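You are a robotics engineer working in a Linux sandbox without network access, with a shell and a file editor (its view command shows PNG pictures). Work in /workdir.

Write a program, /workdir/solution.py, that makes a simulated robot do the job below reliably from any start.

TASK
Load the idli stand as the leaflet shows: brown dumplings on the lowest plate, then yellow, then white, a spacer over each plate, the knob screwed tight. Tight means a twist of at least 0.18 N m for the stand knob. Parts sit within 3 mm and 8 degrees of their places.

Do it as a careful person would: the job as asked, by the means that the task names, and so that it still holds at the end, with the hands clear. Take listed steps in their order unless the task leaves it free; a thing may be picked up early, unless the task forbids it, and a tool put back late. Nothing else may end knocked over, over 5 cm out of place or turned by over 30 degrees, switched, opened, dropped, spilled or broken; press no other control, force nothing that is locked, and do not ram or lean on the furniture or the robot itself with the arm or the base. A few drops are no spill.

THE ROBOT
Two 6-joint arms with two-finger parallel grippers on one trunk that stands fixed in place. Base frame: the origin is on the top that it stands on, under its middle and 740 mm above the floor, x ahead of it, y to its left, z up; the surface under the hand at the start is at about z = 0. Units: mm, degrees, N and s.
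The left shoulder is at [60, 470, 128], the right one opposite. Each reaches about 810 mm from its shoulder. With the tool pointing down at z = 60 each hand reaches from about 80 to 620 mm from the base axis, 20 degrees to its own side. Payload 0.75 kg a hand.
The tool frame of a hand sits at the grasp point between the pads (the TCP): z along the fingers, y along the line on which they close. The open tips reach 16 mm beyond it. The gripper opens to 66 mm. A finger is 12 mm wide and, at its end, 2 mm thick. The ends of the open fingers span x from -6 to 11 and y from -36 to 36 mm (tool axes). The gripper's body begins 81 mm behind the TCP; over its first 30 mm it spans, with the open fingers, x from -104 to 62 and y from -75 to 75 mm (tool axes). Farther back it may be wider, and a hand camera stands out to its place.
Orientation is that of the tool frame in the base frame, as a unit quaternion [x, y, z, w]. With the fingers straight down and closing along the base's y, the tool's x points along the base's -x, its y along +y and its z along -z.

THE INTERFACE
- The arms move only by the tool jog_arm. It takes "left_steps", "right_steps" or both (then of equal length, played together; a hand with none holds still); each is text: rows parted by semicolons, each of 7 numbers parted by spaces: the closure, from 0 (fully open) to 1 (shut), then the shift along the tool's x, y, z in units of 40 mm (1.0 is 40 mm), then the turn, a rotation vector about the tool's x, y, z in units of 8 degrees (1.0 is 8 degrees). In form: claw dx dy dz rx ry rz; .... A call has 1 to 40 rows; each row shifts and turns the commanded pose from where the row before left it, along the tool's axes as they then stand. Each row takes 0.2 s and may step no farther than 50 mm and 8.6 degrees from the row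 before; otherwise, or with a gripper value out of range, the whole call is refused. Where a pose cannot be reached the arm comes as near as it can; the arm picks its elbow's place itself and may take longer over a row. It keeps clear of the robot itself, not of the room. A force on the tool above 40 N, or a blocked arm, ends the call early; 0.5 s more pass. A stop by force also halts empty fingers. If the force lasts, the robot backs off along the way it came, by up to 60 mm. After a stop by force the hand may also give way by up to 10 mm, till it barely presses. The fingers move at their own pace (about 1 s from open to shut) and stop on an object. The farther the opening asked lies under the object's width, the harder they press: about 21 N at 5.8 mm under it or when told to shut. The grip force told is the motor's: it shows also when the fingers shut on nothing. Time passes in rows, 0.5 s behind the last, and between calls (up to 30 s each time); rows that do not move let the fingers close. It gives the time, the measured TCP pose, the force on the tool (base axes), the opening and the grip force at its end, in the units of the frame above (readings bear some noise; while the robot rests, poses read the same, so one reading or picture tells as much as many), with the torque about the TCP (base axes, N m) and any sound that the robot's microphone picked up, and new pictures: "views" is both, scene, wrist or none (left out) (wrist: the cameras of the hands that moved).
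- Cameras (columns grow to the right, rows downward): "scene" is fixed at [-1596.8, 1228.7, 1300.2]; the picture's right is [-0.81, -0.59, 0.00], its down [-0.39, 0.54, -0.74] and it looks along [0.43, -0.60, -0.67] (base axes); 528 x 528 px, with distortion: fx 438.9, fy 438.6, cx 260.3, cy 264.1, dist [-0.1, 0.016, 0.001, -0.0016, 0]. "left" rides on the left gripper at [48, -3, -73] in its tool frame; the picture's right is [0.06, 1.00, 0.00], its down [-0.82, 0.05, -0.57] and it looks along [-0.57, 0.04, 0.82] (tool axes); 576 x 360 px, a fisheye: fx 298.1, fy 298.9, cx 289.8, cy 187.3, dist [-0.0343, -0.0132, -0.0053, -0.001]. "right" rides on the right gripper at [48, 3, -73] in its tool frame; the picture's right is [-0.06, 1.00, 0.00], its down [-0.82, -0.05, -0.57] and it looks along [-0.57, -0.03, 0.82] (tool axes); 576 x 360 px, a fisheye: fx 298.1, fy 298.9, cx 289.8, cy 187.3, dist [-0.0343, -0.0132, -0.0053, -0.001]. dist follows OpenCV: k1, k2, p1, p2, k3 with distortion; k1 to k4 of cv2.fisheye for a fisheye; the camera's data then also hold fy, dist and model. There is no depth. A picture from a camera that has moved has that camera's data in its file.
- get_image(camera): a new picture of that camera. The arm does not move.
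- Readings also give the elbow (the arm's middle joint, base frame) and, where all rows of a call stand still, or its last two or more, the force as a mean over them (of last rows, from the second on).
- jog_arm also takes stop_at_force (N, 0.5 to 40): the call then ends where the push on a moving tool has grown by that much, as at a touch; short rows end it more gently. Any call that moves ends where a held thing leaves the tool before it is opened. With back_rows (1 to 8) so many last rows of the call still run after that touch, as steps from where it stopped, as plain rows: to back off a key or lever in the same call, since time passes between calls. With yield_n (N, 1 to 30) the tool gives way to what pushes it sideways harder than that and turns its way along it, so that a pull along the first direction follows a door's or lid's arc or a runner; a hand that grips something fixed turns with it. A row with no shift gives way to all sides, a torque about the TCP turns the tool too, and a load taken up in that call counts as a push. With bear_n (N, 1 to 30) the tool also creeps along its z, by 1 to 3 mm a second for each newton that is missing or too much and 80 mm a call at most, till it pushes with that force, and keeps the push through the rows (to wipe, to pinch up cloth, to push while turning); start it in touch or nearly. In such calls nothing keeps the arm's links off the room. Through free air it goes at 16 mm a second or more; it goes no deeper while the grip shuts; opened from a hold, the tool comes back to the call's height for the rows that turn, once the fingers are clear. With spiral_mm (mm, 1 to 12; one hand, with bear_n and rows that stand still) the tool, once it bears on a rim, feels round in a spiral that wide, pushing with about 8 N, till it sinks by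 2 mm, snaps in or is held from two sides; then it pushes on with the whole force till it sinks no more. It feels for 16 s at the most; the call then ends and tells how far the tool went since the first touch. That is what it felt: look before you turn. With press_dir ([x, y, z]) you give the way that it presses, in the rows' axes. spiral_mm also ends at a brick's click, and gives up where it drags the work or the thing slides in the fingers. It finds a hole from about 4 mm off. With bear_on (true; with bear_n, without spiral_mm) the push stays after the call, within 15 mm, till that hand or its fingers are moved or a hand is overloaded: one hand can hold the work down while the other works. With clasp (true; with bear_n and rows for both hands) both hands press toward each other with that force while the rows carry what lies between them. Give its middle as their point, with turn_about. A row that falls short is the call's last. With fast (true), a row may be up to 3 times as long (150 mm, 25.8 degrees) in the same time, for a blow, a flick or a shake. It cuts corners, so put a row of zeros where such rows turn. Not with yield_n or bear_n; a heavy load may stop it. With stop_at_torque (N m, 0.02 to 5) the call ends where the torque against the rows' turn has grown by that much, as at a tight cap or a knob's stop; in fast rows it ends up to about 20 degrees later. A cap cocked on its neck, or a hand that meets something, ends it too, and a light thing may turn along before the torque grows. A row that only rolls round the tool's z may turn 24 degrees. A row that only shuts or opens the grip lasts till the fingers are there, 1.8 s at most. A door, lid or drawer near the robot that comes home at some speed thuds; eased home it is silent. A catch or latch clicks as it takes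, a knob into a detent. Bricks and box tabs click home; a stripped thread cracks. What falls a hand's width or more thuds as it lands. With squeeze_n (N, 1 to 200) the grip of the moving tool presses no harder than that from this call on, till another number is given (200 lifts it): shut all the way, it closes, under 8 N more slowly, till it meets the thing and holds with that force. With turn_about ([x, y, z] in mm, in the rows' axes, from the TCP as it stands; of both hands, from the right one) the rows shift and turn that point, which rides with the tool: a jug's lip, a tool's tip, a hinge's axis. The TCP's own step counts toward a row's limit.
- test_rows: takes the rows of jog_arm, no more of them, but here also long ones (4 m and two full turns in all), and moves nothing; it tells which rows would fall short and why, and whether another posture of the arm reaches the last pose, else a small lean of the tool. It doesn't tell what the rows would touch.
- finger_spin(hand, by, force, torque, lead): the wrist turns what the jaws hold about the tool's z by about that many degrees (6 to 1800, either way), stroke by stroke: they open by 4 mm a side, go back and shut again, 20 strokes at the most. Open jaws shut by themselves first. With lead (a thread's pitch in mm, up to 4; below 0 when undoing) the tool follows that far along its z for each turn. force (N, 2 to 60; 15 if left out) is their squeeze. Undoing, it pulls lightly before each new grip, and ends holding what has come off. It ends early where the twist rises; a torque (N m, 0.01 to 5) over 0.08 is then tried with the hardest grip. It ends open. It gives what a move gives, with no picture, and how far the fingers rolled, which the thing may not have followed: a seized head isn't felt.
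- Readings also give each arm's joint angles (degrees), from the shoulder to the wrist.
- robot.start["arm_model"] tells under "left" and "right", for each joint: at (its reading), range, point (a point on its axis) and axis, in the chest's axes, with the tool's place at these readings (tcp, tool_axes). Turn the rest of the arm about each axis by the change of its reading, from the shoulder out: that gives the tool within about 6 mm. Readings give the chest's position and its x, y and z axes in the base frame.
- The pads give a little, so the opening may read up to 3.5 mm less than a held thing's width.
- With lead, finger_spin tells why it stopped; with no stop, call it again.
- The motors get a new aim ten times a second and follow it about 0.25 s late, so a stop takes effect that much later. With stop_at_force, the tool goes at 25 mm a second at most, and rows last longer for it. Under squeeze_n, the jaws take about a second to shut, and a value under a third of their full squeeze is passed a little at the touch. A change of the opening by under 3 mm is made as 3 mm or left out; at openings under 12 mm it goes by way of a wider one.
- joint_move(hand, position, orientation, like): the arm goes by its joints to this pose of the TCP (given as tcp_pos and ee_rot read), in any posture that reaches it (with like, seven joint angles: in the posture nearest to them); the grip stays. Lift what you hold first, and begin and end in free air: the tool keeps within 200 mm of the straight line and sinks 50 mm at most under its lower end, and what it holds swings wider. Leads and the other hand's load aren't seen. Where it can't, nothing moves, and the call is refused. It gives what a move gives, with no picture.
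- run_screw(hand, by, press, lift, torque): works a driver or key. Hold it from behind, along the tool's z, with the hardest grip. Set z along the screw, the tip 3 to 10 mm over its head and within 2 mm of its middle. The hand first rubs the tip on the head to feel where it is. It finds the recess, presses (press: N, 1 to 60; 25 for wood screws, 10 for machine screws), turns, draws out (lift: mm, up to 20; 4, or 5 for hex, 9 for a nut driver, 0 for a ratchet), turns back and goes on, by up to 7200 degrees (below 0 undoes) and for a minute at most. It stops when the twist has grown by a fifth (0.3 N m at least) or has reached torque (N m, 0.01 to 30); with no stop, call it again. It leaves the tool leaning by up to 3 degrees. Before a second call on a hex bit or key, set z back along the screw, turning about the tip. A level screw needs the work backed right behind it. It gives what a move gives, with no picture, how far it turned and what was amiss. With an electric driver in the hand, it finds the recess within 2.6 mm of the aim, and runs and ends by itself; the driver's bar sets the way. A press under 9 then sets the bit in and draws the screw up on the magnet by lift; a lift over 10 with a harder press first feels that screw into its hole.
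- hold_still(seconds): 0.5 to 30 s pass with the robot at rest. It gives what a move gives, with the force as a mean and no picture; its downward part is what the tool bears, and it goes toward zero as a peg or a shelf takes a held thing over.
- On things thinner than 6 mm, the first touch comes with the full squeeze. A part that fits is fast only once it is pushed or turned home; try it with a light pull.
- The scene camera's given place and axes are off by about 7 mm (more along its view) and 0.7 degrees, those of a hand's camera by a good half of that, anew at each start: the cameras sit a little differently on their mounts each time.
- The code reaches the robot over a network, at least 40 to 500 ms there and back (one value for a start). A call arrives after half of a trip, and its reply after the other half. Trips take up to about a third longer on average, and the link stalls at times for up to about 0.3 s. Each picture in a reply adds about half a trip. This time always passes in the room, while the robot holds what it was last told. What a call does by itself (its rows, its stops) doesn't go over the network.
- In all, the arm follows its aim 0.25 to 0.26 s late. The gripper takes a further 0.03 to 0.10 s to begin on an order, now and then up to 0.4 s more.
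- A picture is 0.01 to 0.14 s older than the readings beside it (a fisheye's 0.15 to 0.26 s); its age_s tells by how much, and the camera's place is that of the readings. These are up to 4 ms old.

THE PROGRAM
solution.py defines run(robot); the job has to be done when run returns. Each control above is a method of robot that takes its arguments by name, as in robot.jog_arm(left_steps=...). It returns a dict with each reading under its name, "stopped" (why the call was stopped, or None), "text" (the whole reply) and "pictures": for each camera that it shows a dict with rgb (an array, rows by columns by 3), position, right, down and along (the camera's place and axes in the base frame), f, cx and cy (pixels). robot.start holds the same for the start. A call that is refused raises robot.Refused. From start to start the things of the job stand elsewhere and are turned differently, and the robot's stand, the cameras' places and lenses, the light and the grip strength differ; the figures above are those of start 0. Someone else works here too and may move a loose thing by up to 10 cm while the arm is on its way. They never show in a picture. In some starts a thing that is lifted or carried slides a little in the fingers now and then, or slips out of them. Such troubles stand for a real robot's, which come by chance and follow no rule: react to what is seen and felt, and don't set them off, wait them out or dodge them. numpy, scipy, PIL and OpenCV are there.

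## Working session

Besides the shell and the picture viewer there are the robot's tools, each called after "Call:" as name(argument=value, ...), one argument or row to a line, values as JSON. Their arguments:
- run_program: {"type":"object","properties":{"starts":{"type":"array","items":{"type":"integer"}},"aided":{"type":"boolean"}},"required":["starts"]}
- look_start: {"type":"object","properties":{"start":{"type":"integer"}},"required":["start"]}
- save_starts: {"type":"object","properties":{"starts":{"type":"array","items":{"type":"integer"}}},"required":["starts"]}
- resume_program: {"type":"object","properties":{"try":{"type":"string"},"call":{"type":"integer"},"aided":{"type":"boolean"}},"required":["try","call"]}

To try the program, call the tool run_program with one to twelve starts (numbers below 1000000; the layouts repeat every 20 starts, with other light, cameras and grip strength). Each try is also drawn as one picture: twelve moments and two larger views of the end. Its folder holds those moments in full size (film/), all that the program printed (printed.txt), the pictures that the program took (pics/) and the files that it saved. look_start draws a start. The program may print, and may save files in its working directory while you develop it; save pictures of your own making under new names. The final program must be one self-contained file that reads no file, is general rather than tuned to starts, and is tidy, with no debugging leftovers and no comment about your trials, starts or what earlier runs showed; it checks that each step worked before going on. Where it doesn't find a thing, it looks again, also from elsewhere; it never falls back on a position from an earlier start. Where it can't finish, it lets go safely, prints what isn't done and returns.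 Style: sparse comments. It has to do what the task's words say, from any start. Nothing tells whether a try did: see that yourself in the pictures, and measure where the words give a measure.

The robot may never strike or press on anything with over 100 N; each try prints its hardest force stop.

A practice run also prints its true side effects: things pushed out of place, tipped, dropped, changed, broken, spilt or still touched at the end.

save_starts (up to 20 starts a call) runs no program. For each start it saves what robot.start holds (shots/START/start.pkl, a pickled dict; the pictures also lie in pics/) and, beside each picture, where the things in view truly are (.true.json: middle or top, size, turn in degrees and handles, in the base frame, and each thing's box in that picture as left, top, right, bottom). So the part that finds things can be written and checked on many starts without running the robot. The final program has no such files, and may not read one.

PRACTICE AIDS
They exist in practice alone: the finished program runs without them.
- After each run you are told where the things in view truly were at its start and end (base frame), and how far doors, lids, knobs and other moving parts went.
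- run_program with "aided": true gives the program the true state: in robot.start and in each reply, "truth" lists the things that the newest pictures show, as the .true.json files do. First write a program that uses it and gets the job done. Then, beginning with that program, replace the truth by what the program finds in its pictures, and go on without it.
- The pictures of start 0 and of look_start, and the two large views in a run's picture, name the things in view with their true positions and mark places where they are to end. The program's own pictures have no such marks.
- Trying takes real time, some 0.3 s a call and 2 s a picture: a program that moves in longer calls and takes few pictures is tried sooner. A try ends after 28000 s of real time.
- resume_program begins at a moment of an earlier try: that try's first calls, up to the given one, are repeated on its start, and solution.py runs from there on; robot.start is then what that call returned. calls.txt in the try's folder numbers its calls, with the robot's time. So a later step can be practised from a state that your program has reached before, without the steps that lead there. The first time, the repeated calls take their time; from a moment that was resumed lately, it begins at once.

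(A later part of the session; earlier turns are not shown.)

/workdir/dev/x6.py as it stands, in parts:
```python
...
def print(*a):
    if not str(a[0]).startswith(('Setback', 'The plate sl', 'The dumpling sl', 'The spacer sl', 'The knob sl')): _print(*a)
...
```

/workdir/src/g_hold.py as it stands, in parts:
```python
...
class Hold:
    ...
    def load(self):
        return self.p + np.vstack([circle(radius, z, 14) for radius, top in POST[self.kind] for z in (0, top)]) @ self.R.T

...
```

View /workdir/tmp/m.png

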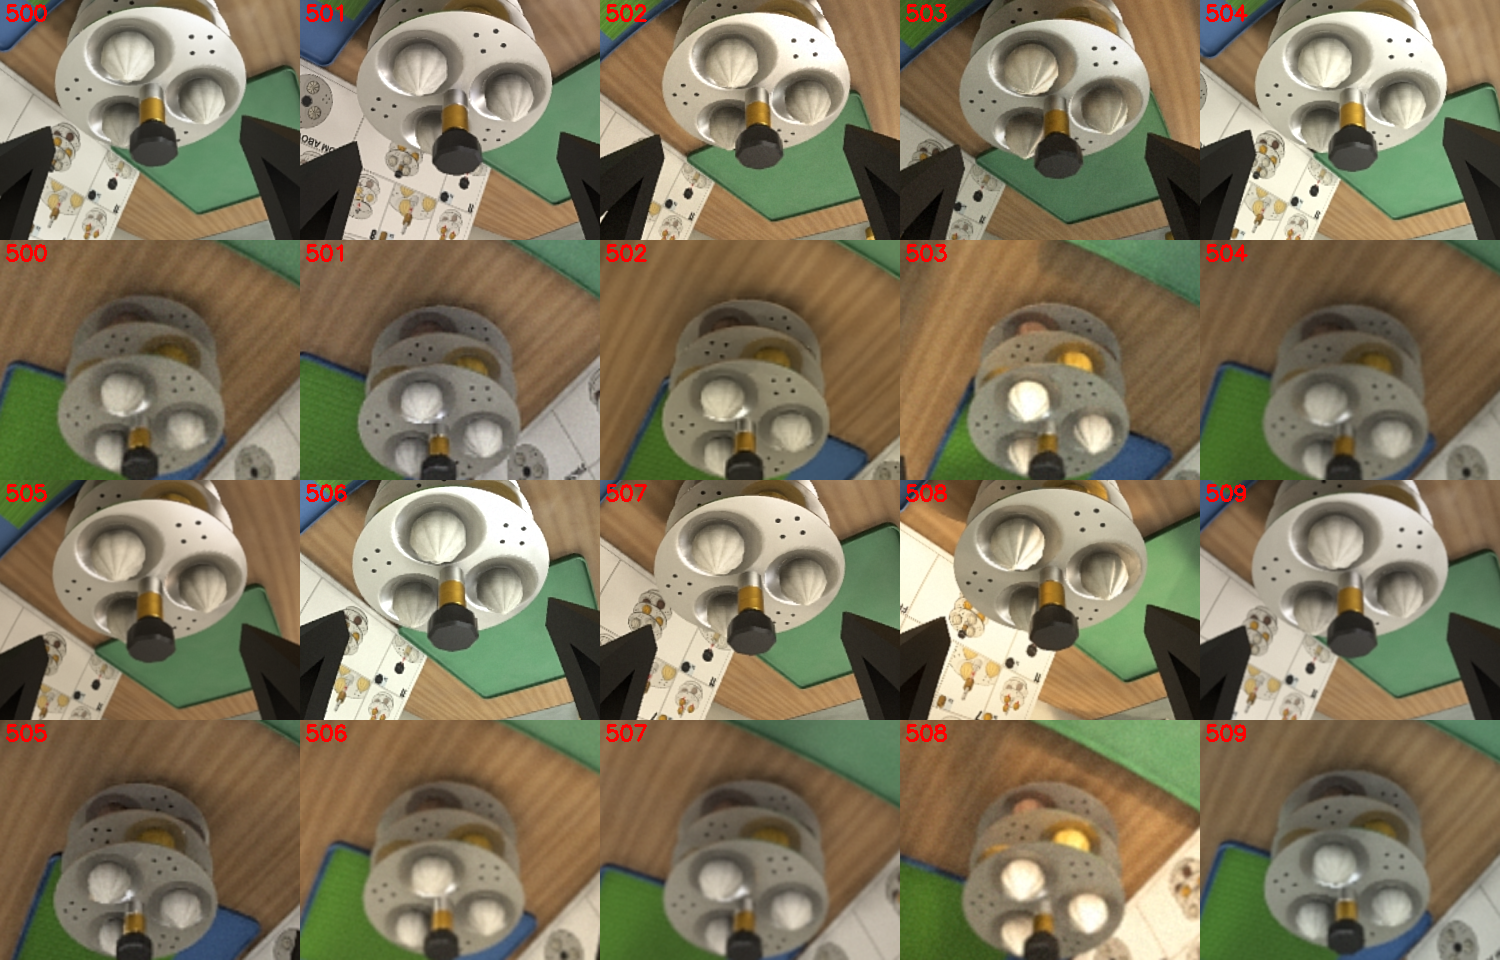

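```bash
cd /workdir && cmp solution.py tmp/final_v4.py && echo same
```

```text
same
```

Call:
run_program(
  starts=[510,511,512,513,514,515,516,517,518,519],
)

```text
start 510: the program ran to its end; ended at 1298 s after 994 calls; force stops 0; side effects: none; picture: runs/073_start510/film.png
truly, at the start (base frame, mm): idli stand middle [327.0, 39.0, 92.0], turned -85.0 degrees; idli plate middle [249.0, 213.0, 18.0], turned -90.0 degrees; brass spacer middle [424.0, -169.0, 15.0], turned -91.0 degrees; brown dumpling middle [217.0, -182.0, 23.0], turned -91.0 degrees; brown dumpling middle [285.0, -258.0, 23.0], turned -91.0 degrees; brown dumpling middle [352.0, -334.0, 23.0], turned -91.0 degrees; idli plate middle [249.0, 377.0, 18.0], turned -90.0 degrees; brass spacer middle [423.0, -224.0, 15.0], turned -91.0 degrees; yellow dumpling middle [286.0, -183.0, 23.0], turned -91.0 degrees; yellow dumpling middle [354.0, -259.0, 23.0], turned -91.0 degrees; yellow dumpling middle [214.0, -332.0, 23.0], turned -91.0 degrees; idli plate middle [391.0, 295.0, 18.0], turned -90.0 degrees; brass spacer middle [422.0, -279.0, 15.0], turned -91.0 degrees; white dumpling middle [355.0, -184.0, 23.0], turned -91.0 degrees; white dumpling middle [216.0, -257.0, 23.0], turned -91.0 degrees; white dumpling middle [283.0, -333.0, 23.0], turned -91.0 degrees
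truly, at the end (base frame, mm): idli stand middle [298.0, -60.0, 92.0], turned -95.0 degrees; idli plate middle [298.0, -60.0, 34.0], turned -10.0 degrees; brown dumpling middle [267.0, -34.0, 41.0], turned -37.0 degrees; idli plate middle [298.0, -60.0, 134.0], turned -11.0 degrees; yellow dumpling middle [307.0, -21.0, 91.0], turned 150.0 degrees; yellow dumpling middle [260.0, -74.0, 91.0], turned 170.0 degrees; idli plate middle [298.0, -60.0, 84.0], turned -70.0 degrees; brass spacer middle [298.0, -59.0, 159.0], turned -103.0 degrees; white dumpling middle [338.0, -47.0, 141.0], turned -128.0 degrees; white dumpling middle [268.0, -32.0, 141.0], turned -31.0 degrees; white dumpling middle [290.0, -100.0, 141.0], turned -67.0 degrees; stand knob middle [298.0, -60.0, 181.0], turned 142.0 degrees; green tray middle [320.0, 295.0, 7.0], turned -90.0 degrees; blue tray middle [318.0, -259.0, 7.0], turned -91.0 degrees
The stand is loaded, and its knob is tightened with 0.37 N m.

start 511: the program ran to its end; ended at 1345 s after 1050 calls; force stops 0; side effects: none; picture: runs/073_start511/film.png
truly, at the start (base frame, mm): idli stand middle [306.0, 42.0, 92.0], turned -90.0 degrees; idli plate middle [249.0, 210.0, 18.0], turned -89.0 degrees; brass spacer middle [425.0, -133.0, 15.0], turned -90.0 degrees; brown dumpling middle [218.0, -150.0, 23.0], turned -90.0 degrees; brown dumpling middle [287.0, -225.0, 23.0], turned -90.0 degrees; brown dumpling middle [356.0, -300.0, 23.0], turned -90.0 degrees; idli plate middle [247.0, 374.0, 18.0], turned -89.0 degrees; brass spacer middle [425.0, -188.0, 15.0], turned -90.0 degrees; yellow dumpling middle [287.0, -150.0, 23.0], turned -90.0 degrees; yellow dumpling middle [356.0, -225.0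, 23.0], turned -90.0 degrees; yellow dumpling middle [218.0, -300.0, 23.0], turned -90.0 degrees; idli plate middle [390.0, 294.0, 18.0], turned -89.0 degrees; brass spacer middle [425.0, -243.0, 15.0], turned -90.0 degrees; white dumpling middle [356.0, -150.0, 23.0], turned -90.0 degrees; white dumpling middle [218.0, -225.0, 23.0], turned -90.0 degrees; white dumpling middle [287.0, -300.0, 23.0], turned -90.0 degrees
truly, at the end (base frame, mm): idli stand middle [290.0, -27.0, 92.0], turned -154.0 degrees; idli plate middle [290.0, -28.0, 34.0], turned -124.0 degrees; brown dumpling middle [256.0, -4.0, 41.0], turned 95.0 degrees; idli plate middle [290.0, -27.0, 134.0], turned -126.0 degrees; yellow dumpling middle [296.0, 13.0, 91.0], turned 160.0 degrees; idli plate middle [290.0, -27.0, 84.0], turned 172.0 degrees; brass spacer middle [290.0, -27.0, 159.0], turned -163.0 degrees; white dumpling middle [328.0, -10.0, 142.0], turned -133.0 degrees; white dumpling middle [286.0, -66.0, 141.0], turned 140.0 degrees; white dumpling middle [258.0, -1.0, 141.0], turned -142.0 degrees; stand knob middle [290.0, -27.0, 181.0], turned -171.0 degrees; green tray middle [319.0, 293.0, 7.0], turned -89.0 degrees; blue tray middle [320.0, -225.0, 7.0], turned -90.0 degrees
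The stand is loaded, and its knob is tightened with 0.40 N m.

start 512: the program ran to its end; ended at 1545 s after 1135 calls; force stops 0; side effects: none; picture: runs/073_start512/film.png
truly, at the start (base frame, mm): idli stand middle [363.0, -41.0, 92.0], turned -97.0 degrees; idli plate middle [303.0, 176.0, 18.0], turned -90.0 degrees; brass spacer middle [475.0, -183.0, 15.0], turned -90.0 degrees; brown dumpling middle [268.0, -200.0, 23.0], turned -90.0 degrees; brown dumpling middle [337.0, -275.0, 23.0], turned -90.0 degrees; brown dumpling middle [406.0, -350.0, 23.0], turned -90.0 degrees; idli plate middle [302.0, 341.0, 18.0], turned -90.0 degrees; brass spacer middle [475.0, -238.0, 15.0], turned -90.0 degrees; yellow dumpling middle [337.0, -200.0, 23.0], turned -90.0 degrees; yellow dumpling middle [406.0, -275.0, 23.0], turned -90.0 degrees; yellow dumpling middle [268.0, -350.0, 23.0], turned -90.0 degrees; idli plate middle [445.0, 259.0, 18.0], turned -90.0 degrees; brass spacer middle [475.0, -293.0, 15.0], turned -90.0 degrees; white dumpling middle [406.0, -200.0, 23.0], turned -90.0 degrees; white dumpling middle [268.0, -275.0, 23.0], turned -90.0 degrees; white dumpling middle [337.0, -350.0, 23.0], turned -90.0 degrees
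truly, at the end (base frame, mm): idli stand middle [298.0, -65.0, 92.0], turned -121.0 degrees; idli plate middle [298.0, -66.0, 34.0], turned -24.0 degrees; brown dumpling middle [275.0, -33.0, 41.0], turned -155.0 degrees; idli plate middle [298.0, -65.0, 134.0], turned -25.0 degrees; yellow dumpling middle [315.0, -29.0, 91.0], turned 138.0 degrees; idli plate middle [298.0, -65.0, 84.0], turned -85.0 degrees; brass spacer middle [298.0, -65.0, 159.0], turned -120.0 degrees; white dumpling middle [339.0, -62.0, 141.0], turned -108.0 degrees; white dumpling middle [274.0, -32.0, 141.0], turned -165.0 degrees; white dumpling middle [280.0, -102.0, 141.0], turned -69.0 degrees; stand knob middle [298.0, -65.0, 181.0], turned 143.0 degrees; blue tray middle [370.0, -275.0, 7.0], turned -90.0 degrees; green tray middle [374.0, 259.0, 7.0], turned -90.0 degrees
Setback: the right hand was stopped: stopped in row 5 (right hand): the held thing left the tool; the commanded pose is now the measured one
The dumpling slipped out of the fingers.
Setback: the dumpling is not where it was
The stand is loaded, and its knob is tightened with 0.35 N m.

start 513: the program ran to its end; ended at 1600 s after 1016 calls; force stops 0; side effects: none; picture: runs/073_start513/film.png
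truly, at the start (base frame, mm): idli stand middle [313.0, 34.0, 92.0], turned -114.0 degrees; idli plate middle [251.0, 229.0, 18.0], turned -89.0 degrees; brass spacer middle [420.0, -121.0, 15.0], turned -91.0 degrees; brown dumpling middle [213.0, -134.0, 23.0], turned -91.0 degrees; brown dumpling middle [280.0, -210.0, 23.0], turned -91.0 degrees; brown dumpling middle [348.0, -286.0, 23.0], turned -91.0 degrees; idli plate middle [248.0, 393.0, 18.0], turned -89.0 degrees; brass spacer middle [419.0, -176.0, 15.0], turned -91.0 degrees; yellow dumpling middle [282.0, -135.0, 23.0], turned -91.0 degrees; yellow dumpling middle [349.0, -211.0, 23.0], turned -91.0 degrees; yellow dumpling middle [210.0, -283.0, 23.0], turned -91.0 degrees; idli plate middle [392.0, 314.0, 18.0], turned -89.0 degrees; brass spacer middle [418.0, -231.0, 15.0], turned -91.0 degrees; white dumpling middle [351.0, -136.0, 23.0], turned -91.0 degrees; white dumpling middle [211.0, -208.0, 23.0], turned -91.0 degrees; white dumpling middle [279.0, -285.0, 23.0], turned -91.0 degrees
truly, at the end (base frame, mm): idli stand middle [256.0, -18.0, 92.0], turned -160.0 degrees; idli plate middle [256.0, -18.0, 34.0], turned -122.0 degrees; brown dumpling middle [222.0, 2.0, 41.0], turned -14.0 degrees; idli plate middle [256.0, -18.0, 134.0], turned -122.0 degrees; yellow dumpling middle [291.0, -40.0, 91.0], turned -110.0 degrees; yellow dumpling middle [258.0, 23.0, 92.0], turned 136.0 degrees; idli plate middle [256.0, -18.0, 84.0], turned 178.0 degrees; brass spacer middle [256.0, -19.0, 159.0], turned -136.0 degrees; white dumpling middle [293.0, 0.0, 141.0], turned -137.0 degrees; white dumpling middle [256.0, -59.0, 141.0], turned -126.0 degrees; white dumpling middle [221.0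, 4.0, 141.0], turned -140.0 degrees; stand knob middle [256.0, -18.0, 181.0], turned -161.0 degrees; green tray middle [320.0, 312.0, 7.0], turned -89.0 degrees; blue tray middle [313.0, -211.0, 7.0], turned -91.0 degrees
The stand is loaded, and its knob is tightened with 0.38 N m.

start 514: the program ran to its end; ended at 1347 s after 1048 calls; force stops 0; side effects: none; picture: runs/073_start514/film.png
truly, at the start (base frame, mm): idli stand middle [385.0, -23.0, 92.0], turned -107.0 degrees; idli plate middle [299.0, 163.0, 18.0], turned -90.0 degrees; brown dumpling middle [268.0, -200.0, 23.0], turned -90.0 degrees; brown dumpling middle [337.0, -275.0, 23.0], turned -90.0 degrees; brown dumpling middle [406.0, -350.0, 23.0], turned -90.0 degrees; idli plate middle [299.0, 327.0, 18.0], turned -90.0 degrees; brass spacer middle [475.0, -238.0, 15.0], turned -90.0 degrees; yellow dumpling middle [337.0, -200.0, 23.0], turned -90.0 degrees; yellow dumpling middle [406.0, -275.0, 23.0], turned -90.0 degrees; yellow dumpling middle [268.0, -350.0, 23.0], turned -90.0 degrees; idli plate middle [441.0, 245.0, 18.0], turned -90.0 degrees; brass spacer middle [475.0, -293.0, 15.0], turned -90.0 degrees; white dumpling middle [406.0, -200.0, 23.0], turned -90.0 degrees; white dumpling middle [268.0, -275.0, 23.0], turned -90.0 degrees; white dumpling middle [337.0, -350.0, 23.0], turned -90.0 degrees; stand knob middle [475.0, -358.0, 16.0], turned -90.0 degrees
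truly, at the end (base frame, mm): idli stand middle [310.0, -70.0, 92.0], turned -117.0 degrees; idli plate middle [311.0, -69.0, 34.0], turned -12.0 degrees; brown dumpling middle [281.0, -42.0, 41.0], turned -41.0 degrees; idli plate middle [310.0, -70.0, 134.0], turned -14.0 degrees; yellow dumpling middle [322.0, -30.0, 91.0], turned 46.0 degrees; yellow dumpling middle [271.0, -81.0, 91.0], turned -106.0 degrees; idli plate middle [310.0, -70.0, 84.0], turned -75.0 degrees; brass spacer middle [310.0, -69.0, 159.0], turned -107.0 degrees; white dumpling middle [351.0, -58.0, 141.0], turned -128.0 degrees; white dumpling middle [282.0, -42.0, 141.0], turned -159.0 degrees; white dumpling middle [300.0, -110.0, 141.0], turned -55.0 degrees; stand knob middle [310.0, -70.0, 181.0], turned 161.0 degrees; blue tray middle [370.0, -275.0, 7.0], turned -90.0 degrees; green tray middle [370.0, 245.0, 7.0], turned -90.0 degrees
The stand is loaded, and its knob is tightened with 0.38 N m.

start 515: the program ran to its end; ended at 1524 s after 1118 calls; force stops 0; side effects: none; picture: runs/073_start515/film.png
truly, at the start (base frame, mm): idli stand middle [380.0, -63.0, 92.0], turned -90.0 degrees; idli plate middle [299.0, 113.0, 18.0], turned -90.0 degrees; brass spacer middle [475.0, -233.0, 15.0], turned -90.0 degrees; brown dumpling middle [268.0, -250.0, 23.0], turned -90.0 degrees; brown dumpling middle [337.0, -325.0, 23.0], turned -90.0 degrees; brown dumpling middle [406.0, -400.0, 23.0], turned -90.0 degrees; idli plate middle [299.0, 277.0, 18.0], turned -90.0 degrees; brass spacer middle [475.0, -288.0, 15.0], turned -90.0 degrees; yellow dumpling middle [337.0, -250.0, 23.0], turned -90.0 degrees; yellow dumpling middle [406.0,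 -325.0, 23.0], turned -90.0 degrees; yellow dumpling middle [268.0, -400.0, 23.0], turned -90.0 degrees; idli plate middle [441.0, 195.0, 18.0], turned -90.0 degrees; brass spacer middle [475.0, -343.0, 15.0], turned -90.0 degrees; white dumpling middle [406.0, -250.0, 23.0], turned -90.0 degrees; white dumpling middle [268.0, -325.0, 23.0], turned -90.0 degrees; white dumpling middle [337.0, -400.0, 23.0], turned -90.0 degrees
truly, at the end (base frame, mm): idli stand middle [344.0, -98.0, 92.0], turned 147.0 degrees; idli plate middle [343.0, -98.0, 34.0], turned -122.0 degrees; brown dumpling middle [341.0, -139.0, 41.0], turned 99.0 degrees; brown dumpling middle [308.0, -77.0, 41.0], turned 67.0 degrees; idli plate middle [344.0, -98.0, 134.0], turned -125.0 degrees; yellow dumpling middle [377.0, -119.0, 91.0], turned 27.0 degrees; yellow dumpling middle [347.0, -56.0, 91.0], turned 172.0 degrees; idli plate middle [344.0, -98.0, 84.0], turned 176.0 degrees; brass spacer middle [343.0, -98.0, 159.0], turned 132.0 degrees; white dumpling middle [341.0, -139.0, 141.0], turned 142.0 degrees; white dumpling middle [381.0, -81.0, 141.0], turned 102.0 degrees; white dumpling middle [310.0, -75.0, 141.0], turned -158.0 degrees; stand knob middle [344.0, -98.0, 181.0], turned -43.0 degrees; blue tray middle [370.0, -325.0, 7.0], turned -90.0 degrees; green tray middle [370.0, 195.0, 7.0], turned -90.0 degrees; yellow tray middle [205.0, 690.0, 18.0], turned -90.0 degrees
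The stand is loaded, and its knob is tightened with 0.36 N m.

start 516: the program ran to its end; ended at 1583 s after 1096 calls; force stops 0; side effects: none; picture: runs/073_start516/film.png
truly, at the start (base frame, mm): idli stand middle [308.0, -41.0, 92.0], turned -91.0 degrees; idli plate middle [249.0, 170.0, 18.0], turned -89.0 degrees; brass spacer middle [425.0, -183.0, 15.0], turned -90.0 degrees; brown dumpling middle [218.0, -200.0, 23.0], turned -90.0 degrees; brown dumpling middle [287.0, -275.0, 23.0], turned -90.0 degrees; brown dumpling middle [356.0, -350.0, 23.0], turned -90.0 degrees; idli plate middle [246.0, 334.0, 18.0], turned -89.0 degrees; brass spacer middle [425.0, -238.0, 15.0], turned -90.0 degrees; yellow dumpling middle [287.0, -200.0, 23.0], turned -90.0 degrees; yellow dumpling middle [356.0, -275.0, 23.0], turned -90.0 degrees; yellow dumpling middle [218.0, -350.0, 23.0], turned -90.0 degrees; idli plate middle [390.0, 255.0, 18.0], turned -89.0 degrees; brass spacer middle [425.0, -293.0, 15.0], turned -90.0 degrees; white dumpling middle [356.0, -200.0, 23.0], turned -90.0 degrees; white dumpling middle [218.0, -275.0, 23.0], turned -90.0 degrees; white dumpling middle [287.0, -350.0, 23.0], turned -90.0 degrees
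truly, at the end (base frame, mm): idli stand middle [298.0, -63.0, 92.0], turned -107.0 degrees; idli plate middle [298.0, -64.0, 34.0], turned -17.0 degrees; brown dumpling middle [270.0, -34.0, 41.0], turned -43.0 degrees; idli plate middle [298.0, -64.0, 134.0], turned -19.0 degrees; yellow dumpling middle [312.0, -25.0, 91.0], turned 132.0 degrees; idli plate middle [298.0, -64.0, 84.0], turned -79.0 degrees; brass spacer middle [298.0, -63.0, 159.0], turned -41.0 degrees; white dumpling middle [339.0, -57.0, 141.0], turned -37.0 degrees; white dumpling middle [271.0, -32.0, 141.0], turned -167.0 degrees; white dumpling middle [285.0, -102.0, 141.0], turned -62.0 degrees; stand knob middle [298.0, -63.0, 181.0], turned 144.0 degrees; blue tray middle [320.0, -275.0, 7.0], turned -90.0 degrees; green tray middle [319.0, 253.0, 7.0], turned -89.0 degrees
Setback: the dumpling is not where it was
The stand is loaded, and its knob is tightened with 0.35 N m.

start 517: the program ran to its end; ended at 1466 s after 983 calls; force stops 0; side effects: none; picture: runs/073_start517/film.png
truly, at the start (base frame, mm): idli stand middle [340.0, -48.0, 92.0], turned -89.0 degrees; idli plate middle [253.0, 175.0, 18.0], turned -89.0 degrees; brass spacer middle [425.0, -183.0, 15.0], turned -90.0 degrees; brown dumpling middle [218.0, -200.0, 23.0], turned -90.0 degrees; brown dumpling middle [287.0, -275.0, 23.0], turned -90.0 degrees; brown dumpling middle [356.0, -350.0, 23.0], turned -90.0 degrees; idli plate middle [248.0, 339.0, 18.0], turned -89.0 degrees; brass spacer middle [425.0, -238.0, 15.0], turned -90.0 degrees; yellow dumpling middle [287.0, -200.0, 23.0], turned -90.0 degrees; yellow dumpling middle [356.0, -275.0, 23.0], turned -90.0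 degrees; yellow dumpling middle [218.0, -350.0, 23.0], turned -90.0 degrees; idli plate middle [392.0, 260.0, 18.0], turned -89.0 degrees; brass spacer middle [425.0, -293.0, 15.0], turned -90.0 degrees; white dumpling middle [356.0, -200.0, 23.0], turned -90.0 degrees; white dumpling middle [218.0, -275.0, 23.0], turned -90.0 degrees; white dumpling middle [287.0, -350.0, 23.0], turned -90.0 degrees
truly, at the end (base frame, mm): idli stand middle [309.0, -66.0, 92.0], turned -94.0 degrees; idli plate middle [309.0, -66.0, 34.0], turned -5.0 degrees; brown dumpling middle [276.0, -44.0, 41.0], turned -35.0 degrees; idli plate middle [309.0, -66.0, 134.0], turned -6.0 degrees; yellow dumpling middle [313.0, -27.0, 91.0], turned 141.0 degrees; idli plate middle [309.0, -67.0, 84.0], turned -65.0 degrees; brass spacer middle [309.0, -66.0, 159.0], turned -104.0 degrees; white dumpling middle [347.0, -50.0, 141.0], turned -8.0 degrees; white dumpling middle [276.0, -43.0, 141.0], turned -154.0 degrees; white dumpling middle [305.0, -107.0, 141.0], turned -56.0 degrees; stand knob middle [309.0, -66.0, 181.0], turned 156.0 degrees; blue tray middle [320.0, -275.0, 7.0], turned -90.0 degrees; green tray middle [321.0, 259.0, 7.0], turned -89.0 degrees
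The stand is loaded, and its knob is tightened with 0.35 N m.

start 518: the program ran to its end; ended at 1359 s after 1026 calls; force stops 0; side effects: none; picture: runs/073_start518/film.png
truly, at the start (base frame, mm): idli stand middle [281.0, -51.0, 92.0], turned -108.0 degrees; idli plate middle [250.0, 165.0, 18.0], turned -89.0 degrees; brown dumpling middle [209.0, -229.0, 23.0], turned -89.0 degrees; brown dumpling middle [280.0, -303.0, 23.0], turned -89.0 degrees; brown dumpling middle [351.0, -376.0, 23.0], turned -89.0 degrees; idli plate middle [246.0, 329.0, 18.0], turned -89.0 degrees; yellow dumpling middle [278.0, -228.0, 23.0], turned -89.0 degrees; yellow dumpling middle [349.0, -301.0, 23.0], turned -89.0 degrees; yellow dumpling middle [213.0, -379.0, 23.0], turned -89.0 degrees; idli plate middle [390.0, 250.0, 18.0], turned -89.0 degrees; brass spacer middle [419.0, -317.0, 15.0], turned -89.0 degrees; white dumpling middle [347.0, -226.0, 23.0], turned -89.0 degrees; white dumpling middle [211.0, -304.0, 23.0], turned -89.0 degrees; white dumpling middle [282.0, -378.0, 23.0], turned -89.0 degrees; stand knob middle [420.0, -382.0, 16.0], turned -89.0 degrees; blue tray middle [313.0, -302.0, 7.0], turned -89.0 degrees
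truly, at the end (base frame, mm): idli stand middle [284.0, -54.0, 92.0], turned -132.0 degrees; idli plate middle [284.0, -55.0, 34.0], turned -24.0 degrees; brown dumpling middle [259.0, -22.0, 41.0], turned -14.0 degrees; idli plate middle [284.0, -55.0, 134.0], turned -26.0 degrees; yellow dumpling middle [303.0, -18.0, 91.0], turned 130.0 degrees; idli plate middle [284.0, -55.0, 84.0], turned -85.0 degrees; brass spacer middle [284.0, -54.0, 159.0], turned -130.0 degrees; white dumpling middle [324.0, -51.0, 141.0], turned -109.0 degrees; white dumpling middle [260.0, -20.0, 141.0], turned -127.0 degrees; white dumpling middle [265.0, -91.0, 141.0], turned -59.0 degrees; stand knob middle [284.0, -54.0, 181.0], turned 146.0 degrees; blue tray middle [313.0, -302.0, 7.0], turned -89.0 degrees; green tray middle [319.0, 249.0, 7.0], turned -89.0 degrees
The stand is loaded, and its knob is tightened with 0.36 N m.

start 519: the program ran to its end; ended at 1487 s after 1023 calls; force stops 0; side effects: none; picture: runs/073_start519/film.png
truly, at the start (base frame, mm): idli stand middle [333.0, -114.0, 92.0], turned -91.0 degrees; idli plate middle [253.0, 111.0, 18.0], turned -89.0 degrees; brown dumpling middle [215.0, -264.0, 23.0], turned -92.0 degrees; brown dumpling middle [282.0, -341.0, 23.0], turned -92.0 degrees; brown dumpling middle [349.0, -418.0, 23.0], turned -92.0 degrees; idli plate middle [250.0, 275.0, 18.0], turned -89.0 degrees; brass spacer middle [421.0, -308.0, 15.0], turned -92.0 degrees; yellow dumpling middle [284.0, -266.0, 23.0], turned -92.0 degrees; yellow dumpling middle [351.0, -343.0, 23.0], turned -92.0 degrees; yellow dumpling middle [211.0, -414.0, 23.0], turned -92.0 degrees; idli plate middle [393.0, 194.0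, 18.0], turned -89.0 degrees; brass spacer middle [420.0, -363.0, 15.0], turned -92.0 degrees; white dumpling middle [353.0, -268.0, 23.0], turned -92.0 degrees; white dumpling middle [213.0, -339.0, 23.0], turned -92.0 degrees; white dumpling middle [280.0, -416.0, 23.0], turned -92.0 degrees; stand knob middle [418.0, -428.0, 16.0], turned -92.0 degrees
truly, at the end (base frame, mm): idli stand middle [337.0, -118.0, 92.0], turned -104.0 degrees; idli plate middle [337.0, -118.0, 34.0], turned 1.0 degrees; brown dumpling middle [301.0, -99.0, 41.0], turned -27.0 degrees; brown dumpling middle [337.0, -158.0, 41.0], turned -171.0 degrees; idli plate middle [336.0, -118.0, 134.0], turned -1.0 degrees; yellow dumpling middle [338.0, -78.0, 91.0], turned 159.0 degrees; yellow dumpling middle [373.0, -138.0, 91.0], turned 17.0 degrees; idli plate middle [337.0, -118.0, 84.0], turned 179.0 degrees; brass spacer middle [336.0, -118.0, 159.0], turned -137.0 degrees; white dumpling middle [372.0, -99.0, 141.0], turned -10.0 degrees; white dumpling middle [302.0, -97.0, 141.0], turned -148.0 degrees; white dumpling middle [336.0, -160.0, 141.0], turned -37.0 degrees; stand knob middle [337.0, -118.0, 181.0], turned 180.0 degrees; blue tray middle [315.0, -342.0, 7.0], turned -92.0 degrees; green tray middle [322.0, 194.0, 7.0], turned -89.0 degrees; leaflet middle [577.0, -83.0, 133.0], turned -89.0 degrees
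The stand is loaded, and its knob is tightened with 0.38 N m.
```

```bash
cd /workdir && cmp solution.py tmp/final_v4.py && echo same && cat dev/chk.py && cat dev/last.py
```

```text
same
import sys,numpy as np
# line: start | plates x y yaw (low, mid, top) | dumplings x y z ... | spacer x y | knob x y z
for l in sys.stdin:
    if not l.strip(): continue
    s,P,D,R=l.split('|'); P=np.array(P.split(),float).reshape(3,3); D=np.array(D.split(),float).reshape(-1,3); R=np.array(R.split(),float).reshape(-1,3)
    w=lambda a:(a+60)%120-60; off=[]
    for d in D:
        p=P[int(round((d[2]-41)/50))]; a=np.radians(p[2]+150+120*np.arange(3))
        off.append(np.hypot(p[0]+41*np.cos(a)-d[0],p[1]+41*np.sin(a)-d[1]).min())
    print(s,'stagger err',w(P[1,2]-P[0,2]-60),w(P[2,2]-P[1,2]-60),w(P[2,2]-P[0,2]),'dumplings',np.round(off,1),'axis',np.round(np.hypot(*(np.r_[P[:,:2],R[:,:2]]-P[:,:2].mean(0)).T).max(),1),R[:,2])
import glob,cv2,numpy as np,sys,os
ims=[]
for r in sorted(glob.glob(f'/workdir/runs/{sys.argv[1]}_start*')):
    col=[]
    for cam in ('right','left'):
        f=max(glob.glob(f'{r}/pics/*_{cam}.png'),key=lambda f:int(os.path.basename(f).split('_')[0]))
        im=cv2.imread(f)
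        im=im[:240,138:438] if cam=='right' else cv2.resize(im[10:150,200:375],(300,240),interpolation=cv2.INTER_CUBIC)
        im=im.copy(); cv2.putText(im,r[-3:],(5,20),0,0.7,(0,0,255),2); col.append(im)
    ims.append(np.vstack(col))
while len(ims)%5: ims.append(np.zeros_like(ims[0]))
cv2.imwrite('/workdir/tmp/m.png',np.vstack([np.hstack(ims[i:i+5]) for i in range(0,len(ims),5)]))
```

```bash
cd /workdir && python3 dev/chk.py <<'EOF'
510|298 -60 -10 298 -60 -70 298 -60 -11|267 -34 41 307 -21 91 260 -74 91 338 -47 141 268 -32 141 290 -100 141|298 -59 159 298 -60 181
511|290 -28 -124 290 -27 172 290 -27 -126|256 -4 41 296 13 91 328 -10 142 286 -66 141 258 -1 141|290 -27 159 290 -27 181
512|298 -66 -24 298 -65 -85 298 -65 -25|275 -33 41 315 -29 91 339 -62 141 274 -32 141 280 -102 141|298 -65 159 298 -65 181
513|256 -18 -122 256 -18 178 256 -18 -122|222 2 41 291 -40 91 258 23 92 293 0 141 256 -59 141 221 4 141|256 -19 159 256 -18 181
514|311 -69 -12 310 -70 -75 310 -70 -14|281 -42 41 322 -30 91 271 -81 91 351 -58 141 282 -42 141 300 -110 141|310 -69 159 310 -70 181
515|343 -98 -122 344 -98 176 344 -98 -125|341 -139 41 308 -77 41 377 -119 91 347 -56 91 341 -139 141 381 -81 141 310 -75 141|343 -98 159 344 -98 181
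516|298 -64 -17 298 -64 -79 298 -64 -19|270 -34 41 312 -25 91 339 -57 141 271 -32 141 285 -102 141|298 -63 159 298 -63 181
517|309 -66 -5 309 -67 -65 309 -66 -6|276 -44 41 313 -27 91 347 -50 141 276 -43 141 305 -107 141|309 -66 159 309 -66 181
518|284 -55 -24 284 -55 -85 284 -55 -26|259 -22 41 303 -18 91 324 -51 141 260 -20 141 265 -91 141|284 -54 159 284 -54 181
519|337 -118 1 337 -118 179 336 -118 -1|301 -99 41 337 -158 41 338 -78 91 373 -138 91 372 -99 141 302 -97 141 336 -160 141|336 -118 159 337 -118 181
EOF
python3 dev/last.py 073; ls runs | grep ^073; ls runs/073_start519
```

```text
510 stagger err 0.0 -1.0 -1.0 dumplings [0.5 2.3 0.5 1.3 1.5 0.3] axis 1.0 [159. 181.]
511 stagger err -4.0 2.0 -2.0 dumplings [1.1 0.7 0.6 1.8 2.2] axis 0.7 [159. 181.]
512 stagger err -1.0 0.0 -1.0 dumplings [1.1 1.2 0.6 0.8 0.7] axis 0.7 [159. 181.]
513 stagger err 0.0 0.0 0.0 dumplings [1.9 0.4 0.6 1.5 1.4 0.4] axis 1.0 [159. 181.]
514 stagger err -3.0 1.0 -2.0 dumplings [0.6 1.4 0.7 1.7 1.6 0.2] axis 0.9 [159. 181.]
515 stagger err -2.0 -1.0 -3.0 dumplings [0.6 0.8 2.2 1.1 0.6 0.4 0.7] axis 0.7 [159. 181.]
516 stagger err -2.0 0.0 -2.0 dumplings [0.  0.7 1.1 1.1 0.8] axis 1.0 [159. 181.]
517 stagger err 0.0 -1.0 -1.0 dumplings [1.6 0.9 0.9 1.1 0.4] axis 0.7 [159. 181.]
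518 stagger err -1.0 -1.0 -2.0 dumplings [0.9 1.7 1.5 1.5 1.3] axis 1.0 [159. 181.]
519 stagger err -2.0 0.0 -2.0 dumplings [0.9 1.2 1.  1.4 0.9 1.1 1.2] axis 0.7 [159. 181.]
073_start510
073_start511
073_start512
073_start513
073_start514
073_start515
073_start516
073_start517
073_start518
073_start519
calls.txt
film
film.png
pics
printed.txt
solution.py
```

View /workdir/tmp/m.png

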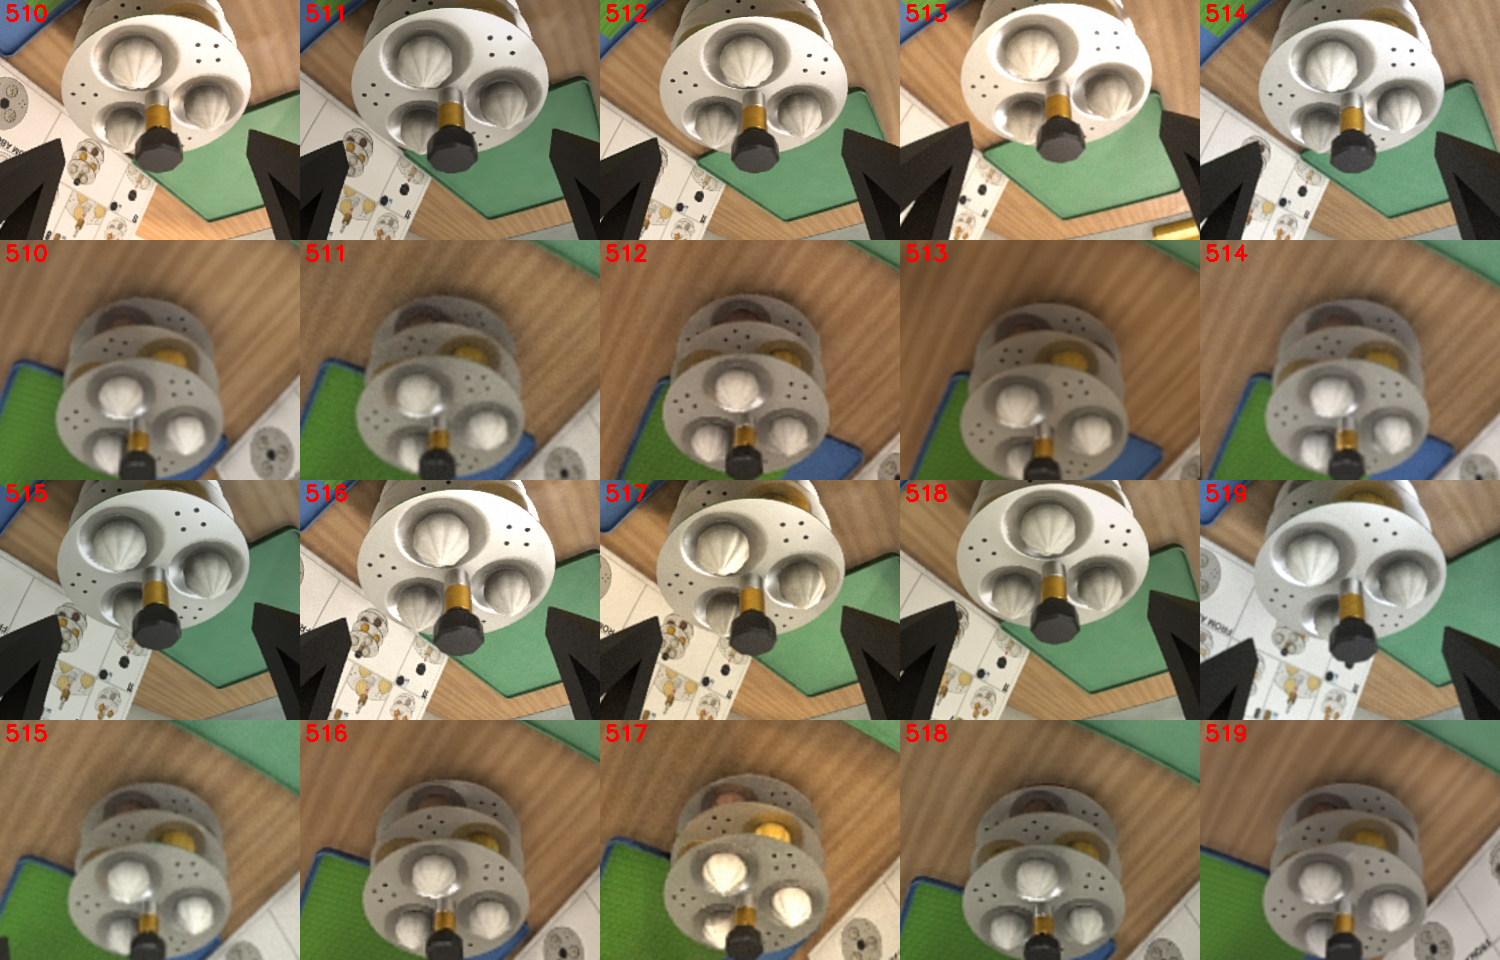

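```bash
cd /workdir && for d in runs/073_start*; do echo "== $d"; cmp $d/solution.py solution.py && echo same; cat $d/printed.txt | tail -8; done; wc -l solution.py; grep -n '#' solution.py
```

```text
== runs/073_start510
same
The stand is loaded, and its knob is tightened with 0.37 N m.
== runs/073_start511
same
The stand is loaded, and its knob is tightened with 0.40 N m.
== runs/073_start512
same
Setback: the right hand was stopped: stopped in row 5 (right hand): the held thing left the tool; the commanded pose is now the measured one
The dumpling slipped out of the fingers.
Setback: the dumpling is not where it was
The stand is loaded, and its knob is tightened with 0.35 N m.
== runs/073_start513
same
The stand is loaded, and its knob is tightened with 0.38 N m.
== runs/073_start514
same
The stand is loaded, and its knob is tightened with 0.38 N m.
== runs/073_start515
same
The stand is loaded, and its knob is tightened with 0.36 N m.
== runs/073_start516
same
Setback: the dumpling is not where it was
The stand is loaded, and its knob is tightened with 0.35 N m.
== runs/073_start517
same
The stand is loaded, and its knob is tightened with 0.35 N m.
== runs/073_start518
same
The stand is loaded, and its knob is tightened with 0.36 N m.
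== runs/073_start519
same
The stand is loaded, and its knob is tightened with 0.38 N m.
2094 solution.py
22:# ---------------------------------------------------------------- kinematics
85:# An arm's errors: a small turn before each joint, shift of its base, link lengths and sag under its weight;
86:# then the shift and turn of its camera on the mount, the picture's centre and the focal length (per cent).
109:# ---------------------------------------------------------------- arms
113:# A step that the soft arm can make into a dumpling without denting it, and a lag that friction doesn't explain.
255:# ---------------------------------------------------------------- pictures
388:# ---------------------------------------------------------------- finding things
399:# Each thing's frame has its origin in the middle of its foot. Outlines are lists of convex point sets.
418:# The small things: the radius of a ball like each, how plain its ring has to be, and the tilts at which it lies if it falls.
754:# ---------------------------------------------------------------- calibration
854:# ---------------------------------------------------------------- paths
961:# ---------------------------------------------------------------- holding things
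963:# Height of the pads above the thing's foot, openings for taking and leaving it, widths that mean it is held,
964:# squeeze, length of the straight way in and out, and the pitches to choose from.
1064:# ---------------------------------------------------------------- the bench
1158:    # Moving
1243:    # Finding the loose things
1358:    # Keeping track of the stand
1439:# ---------------------------------------------------------------- taking and leaving
1661:# ---------------------------------------------------------------- the job
1667:# Twists on the knob (N m): the free stand turns along, the knob is tight with a margin, and the most that is applied.
1669:# The bearing from the rod at which the left hand can press on the top plate.
1714:    # The rod
1774:        # Glare may brighten it, so only its hue counts.
1790:    # Plates, dumplings and spacers
1818:        # The loose plate turns as the fingers shut, so it is looked at again.
1861:                # Fingertips that rub on the well's wall shake the stand, so the grip is a high one.
1910:    # The knob
2028:    # The whole
```

View /workdir/runs/073_start513/film.png

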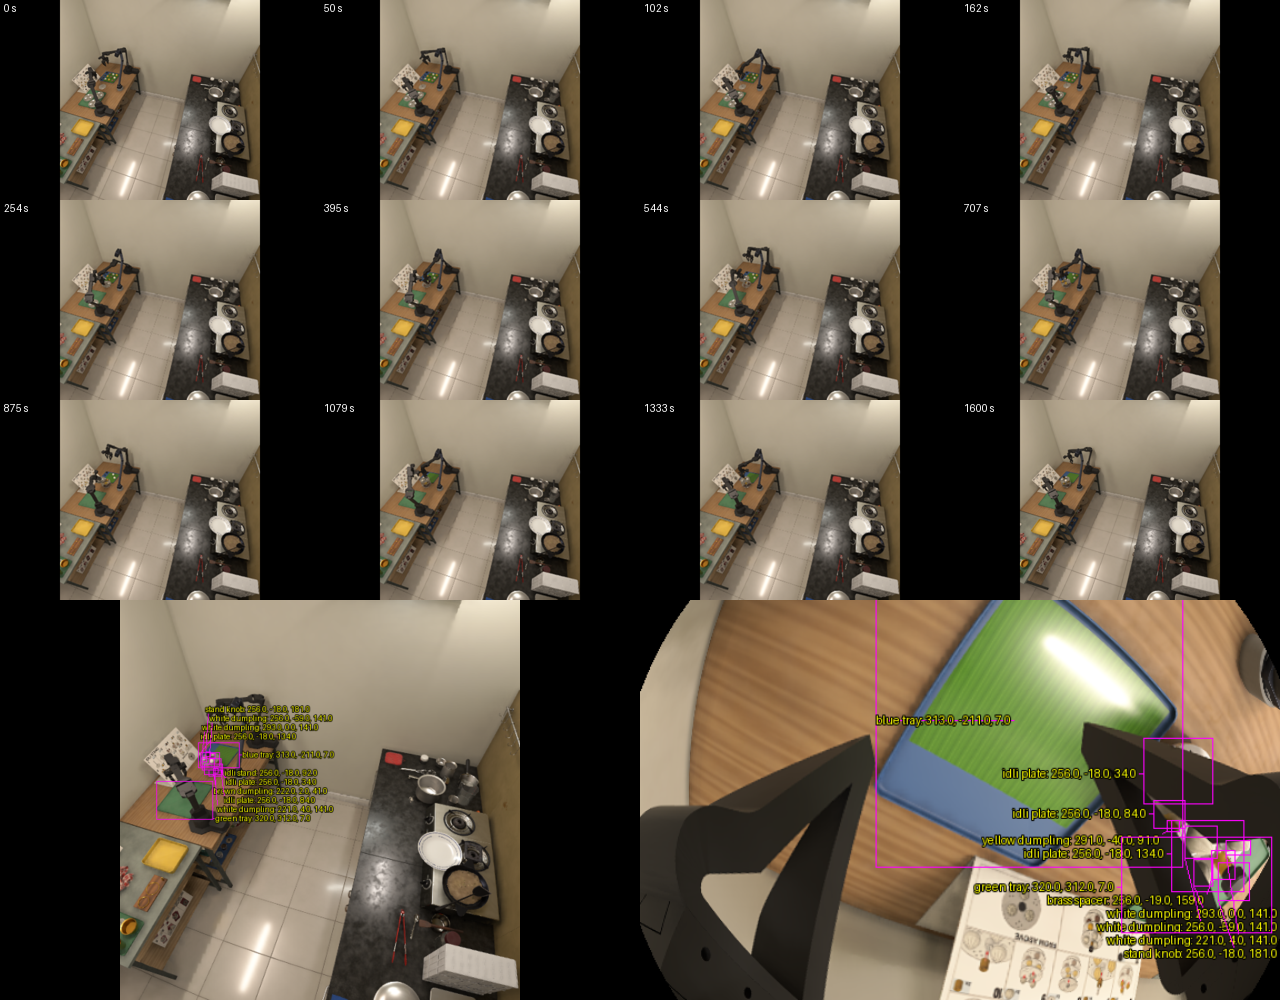

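```bash
cd /workdir; ls shots | head -30; python3 - <<'EOF'
import json,glob
for f in sorted(glob.glob('/workdir/shots/13/pics/*scene*.true.json')):
    d=json.load(open(f))
    items=d if isinstance(d,list) else d.get('things',d)
    for t in items:
        print(t if isinstance(t,str) else {k:t[k] for k in t if k in ('name','middle','top','size')})
EOF
```

```text
0
1
10
11
12
13
14
15
16
17
18
19
2
3
303
306
4
5
6
7
8
9
{'name': 'idli stand', 'size': [120.0, 120.0, 184.0]}
{'name': 'idli plate', 'size': [152.0, 150.0, 28.0]}
{'name': 'brass spacer', 'size': [19.0, 19.0, 22.0]}
{'name': 'brown dumpling', 'size': [37.0, 37.0, 37.0]}
{'name': 'brown dumpling', 'size': [37.0, 37.0, 37.0]}
{'name': 'brown dumpling', 'size': [37.0, 37.0, 37.0]}
{'name': 'idli plate', 'size': [152.0, 150.0, 28.0]}
{'name': 'brass spacer', 'size': [19.0, 19.0, 22.0]}
{'name': 'yellow dumpling', 'size': [37.0, 37.0, 37.0]}
{'name': 'yellow dumpling', 'size': [37.0, 37.0, 37.0]}
{'name': 'yellow dumpling', 'size': [37.0, 37.0, 37.0]}
{'name': 'idli plate', 'size': [152.0, 150.0, 28.0]}
{'name': 'brass spacer', 'size': [19.0, 19.0, 22.0]}
{'name': 'white dumpling', 'size': [37.0, 37.0, 37.0]}
{'name': 'white dumpling', 'size': [37.0, 37.0, 37.0]}
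{'name': 'white dumpling', 'size': [37.0, 37.0, 37.0]}
```

```bash
cd /workdir && python3 - <<'EOF'
import glob,os,cv2,numpy as np
r='runs/073_start513'
fs=sorted(glob.glob(f'{r}/pics/*_right.png'),key=lambda f:int(os.path.basename(f).split('_')[0]))
print(fs[-1],fs[0])
a=cv2.resize(cv2.imread(fs[-1]),None,fx=2,fy=2,interpolation=cv2.INTER_CUBIC)
cv2.imwrite('tmp/m513.png',a)
EOF
```

```text
runs/073_start513/pics/1080_right.png runs/073_start513/pics/000_right.png
```

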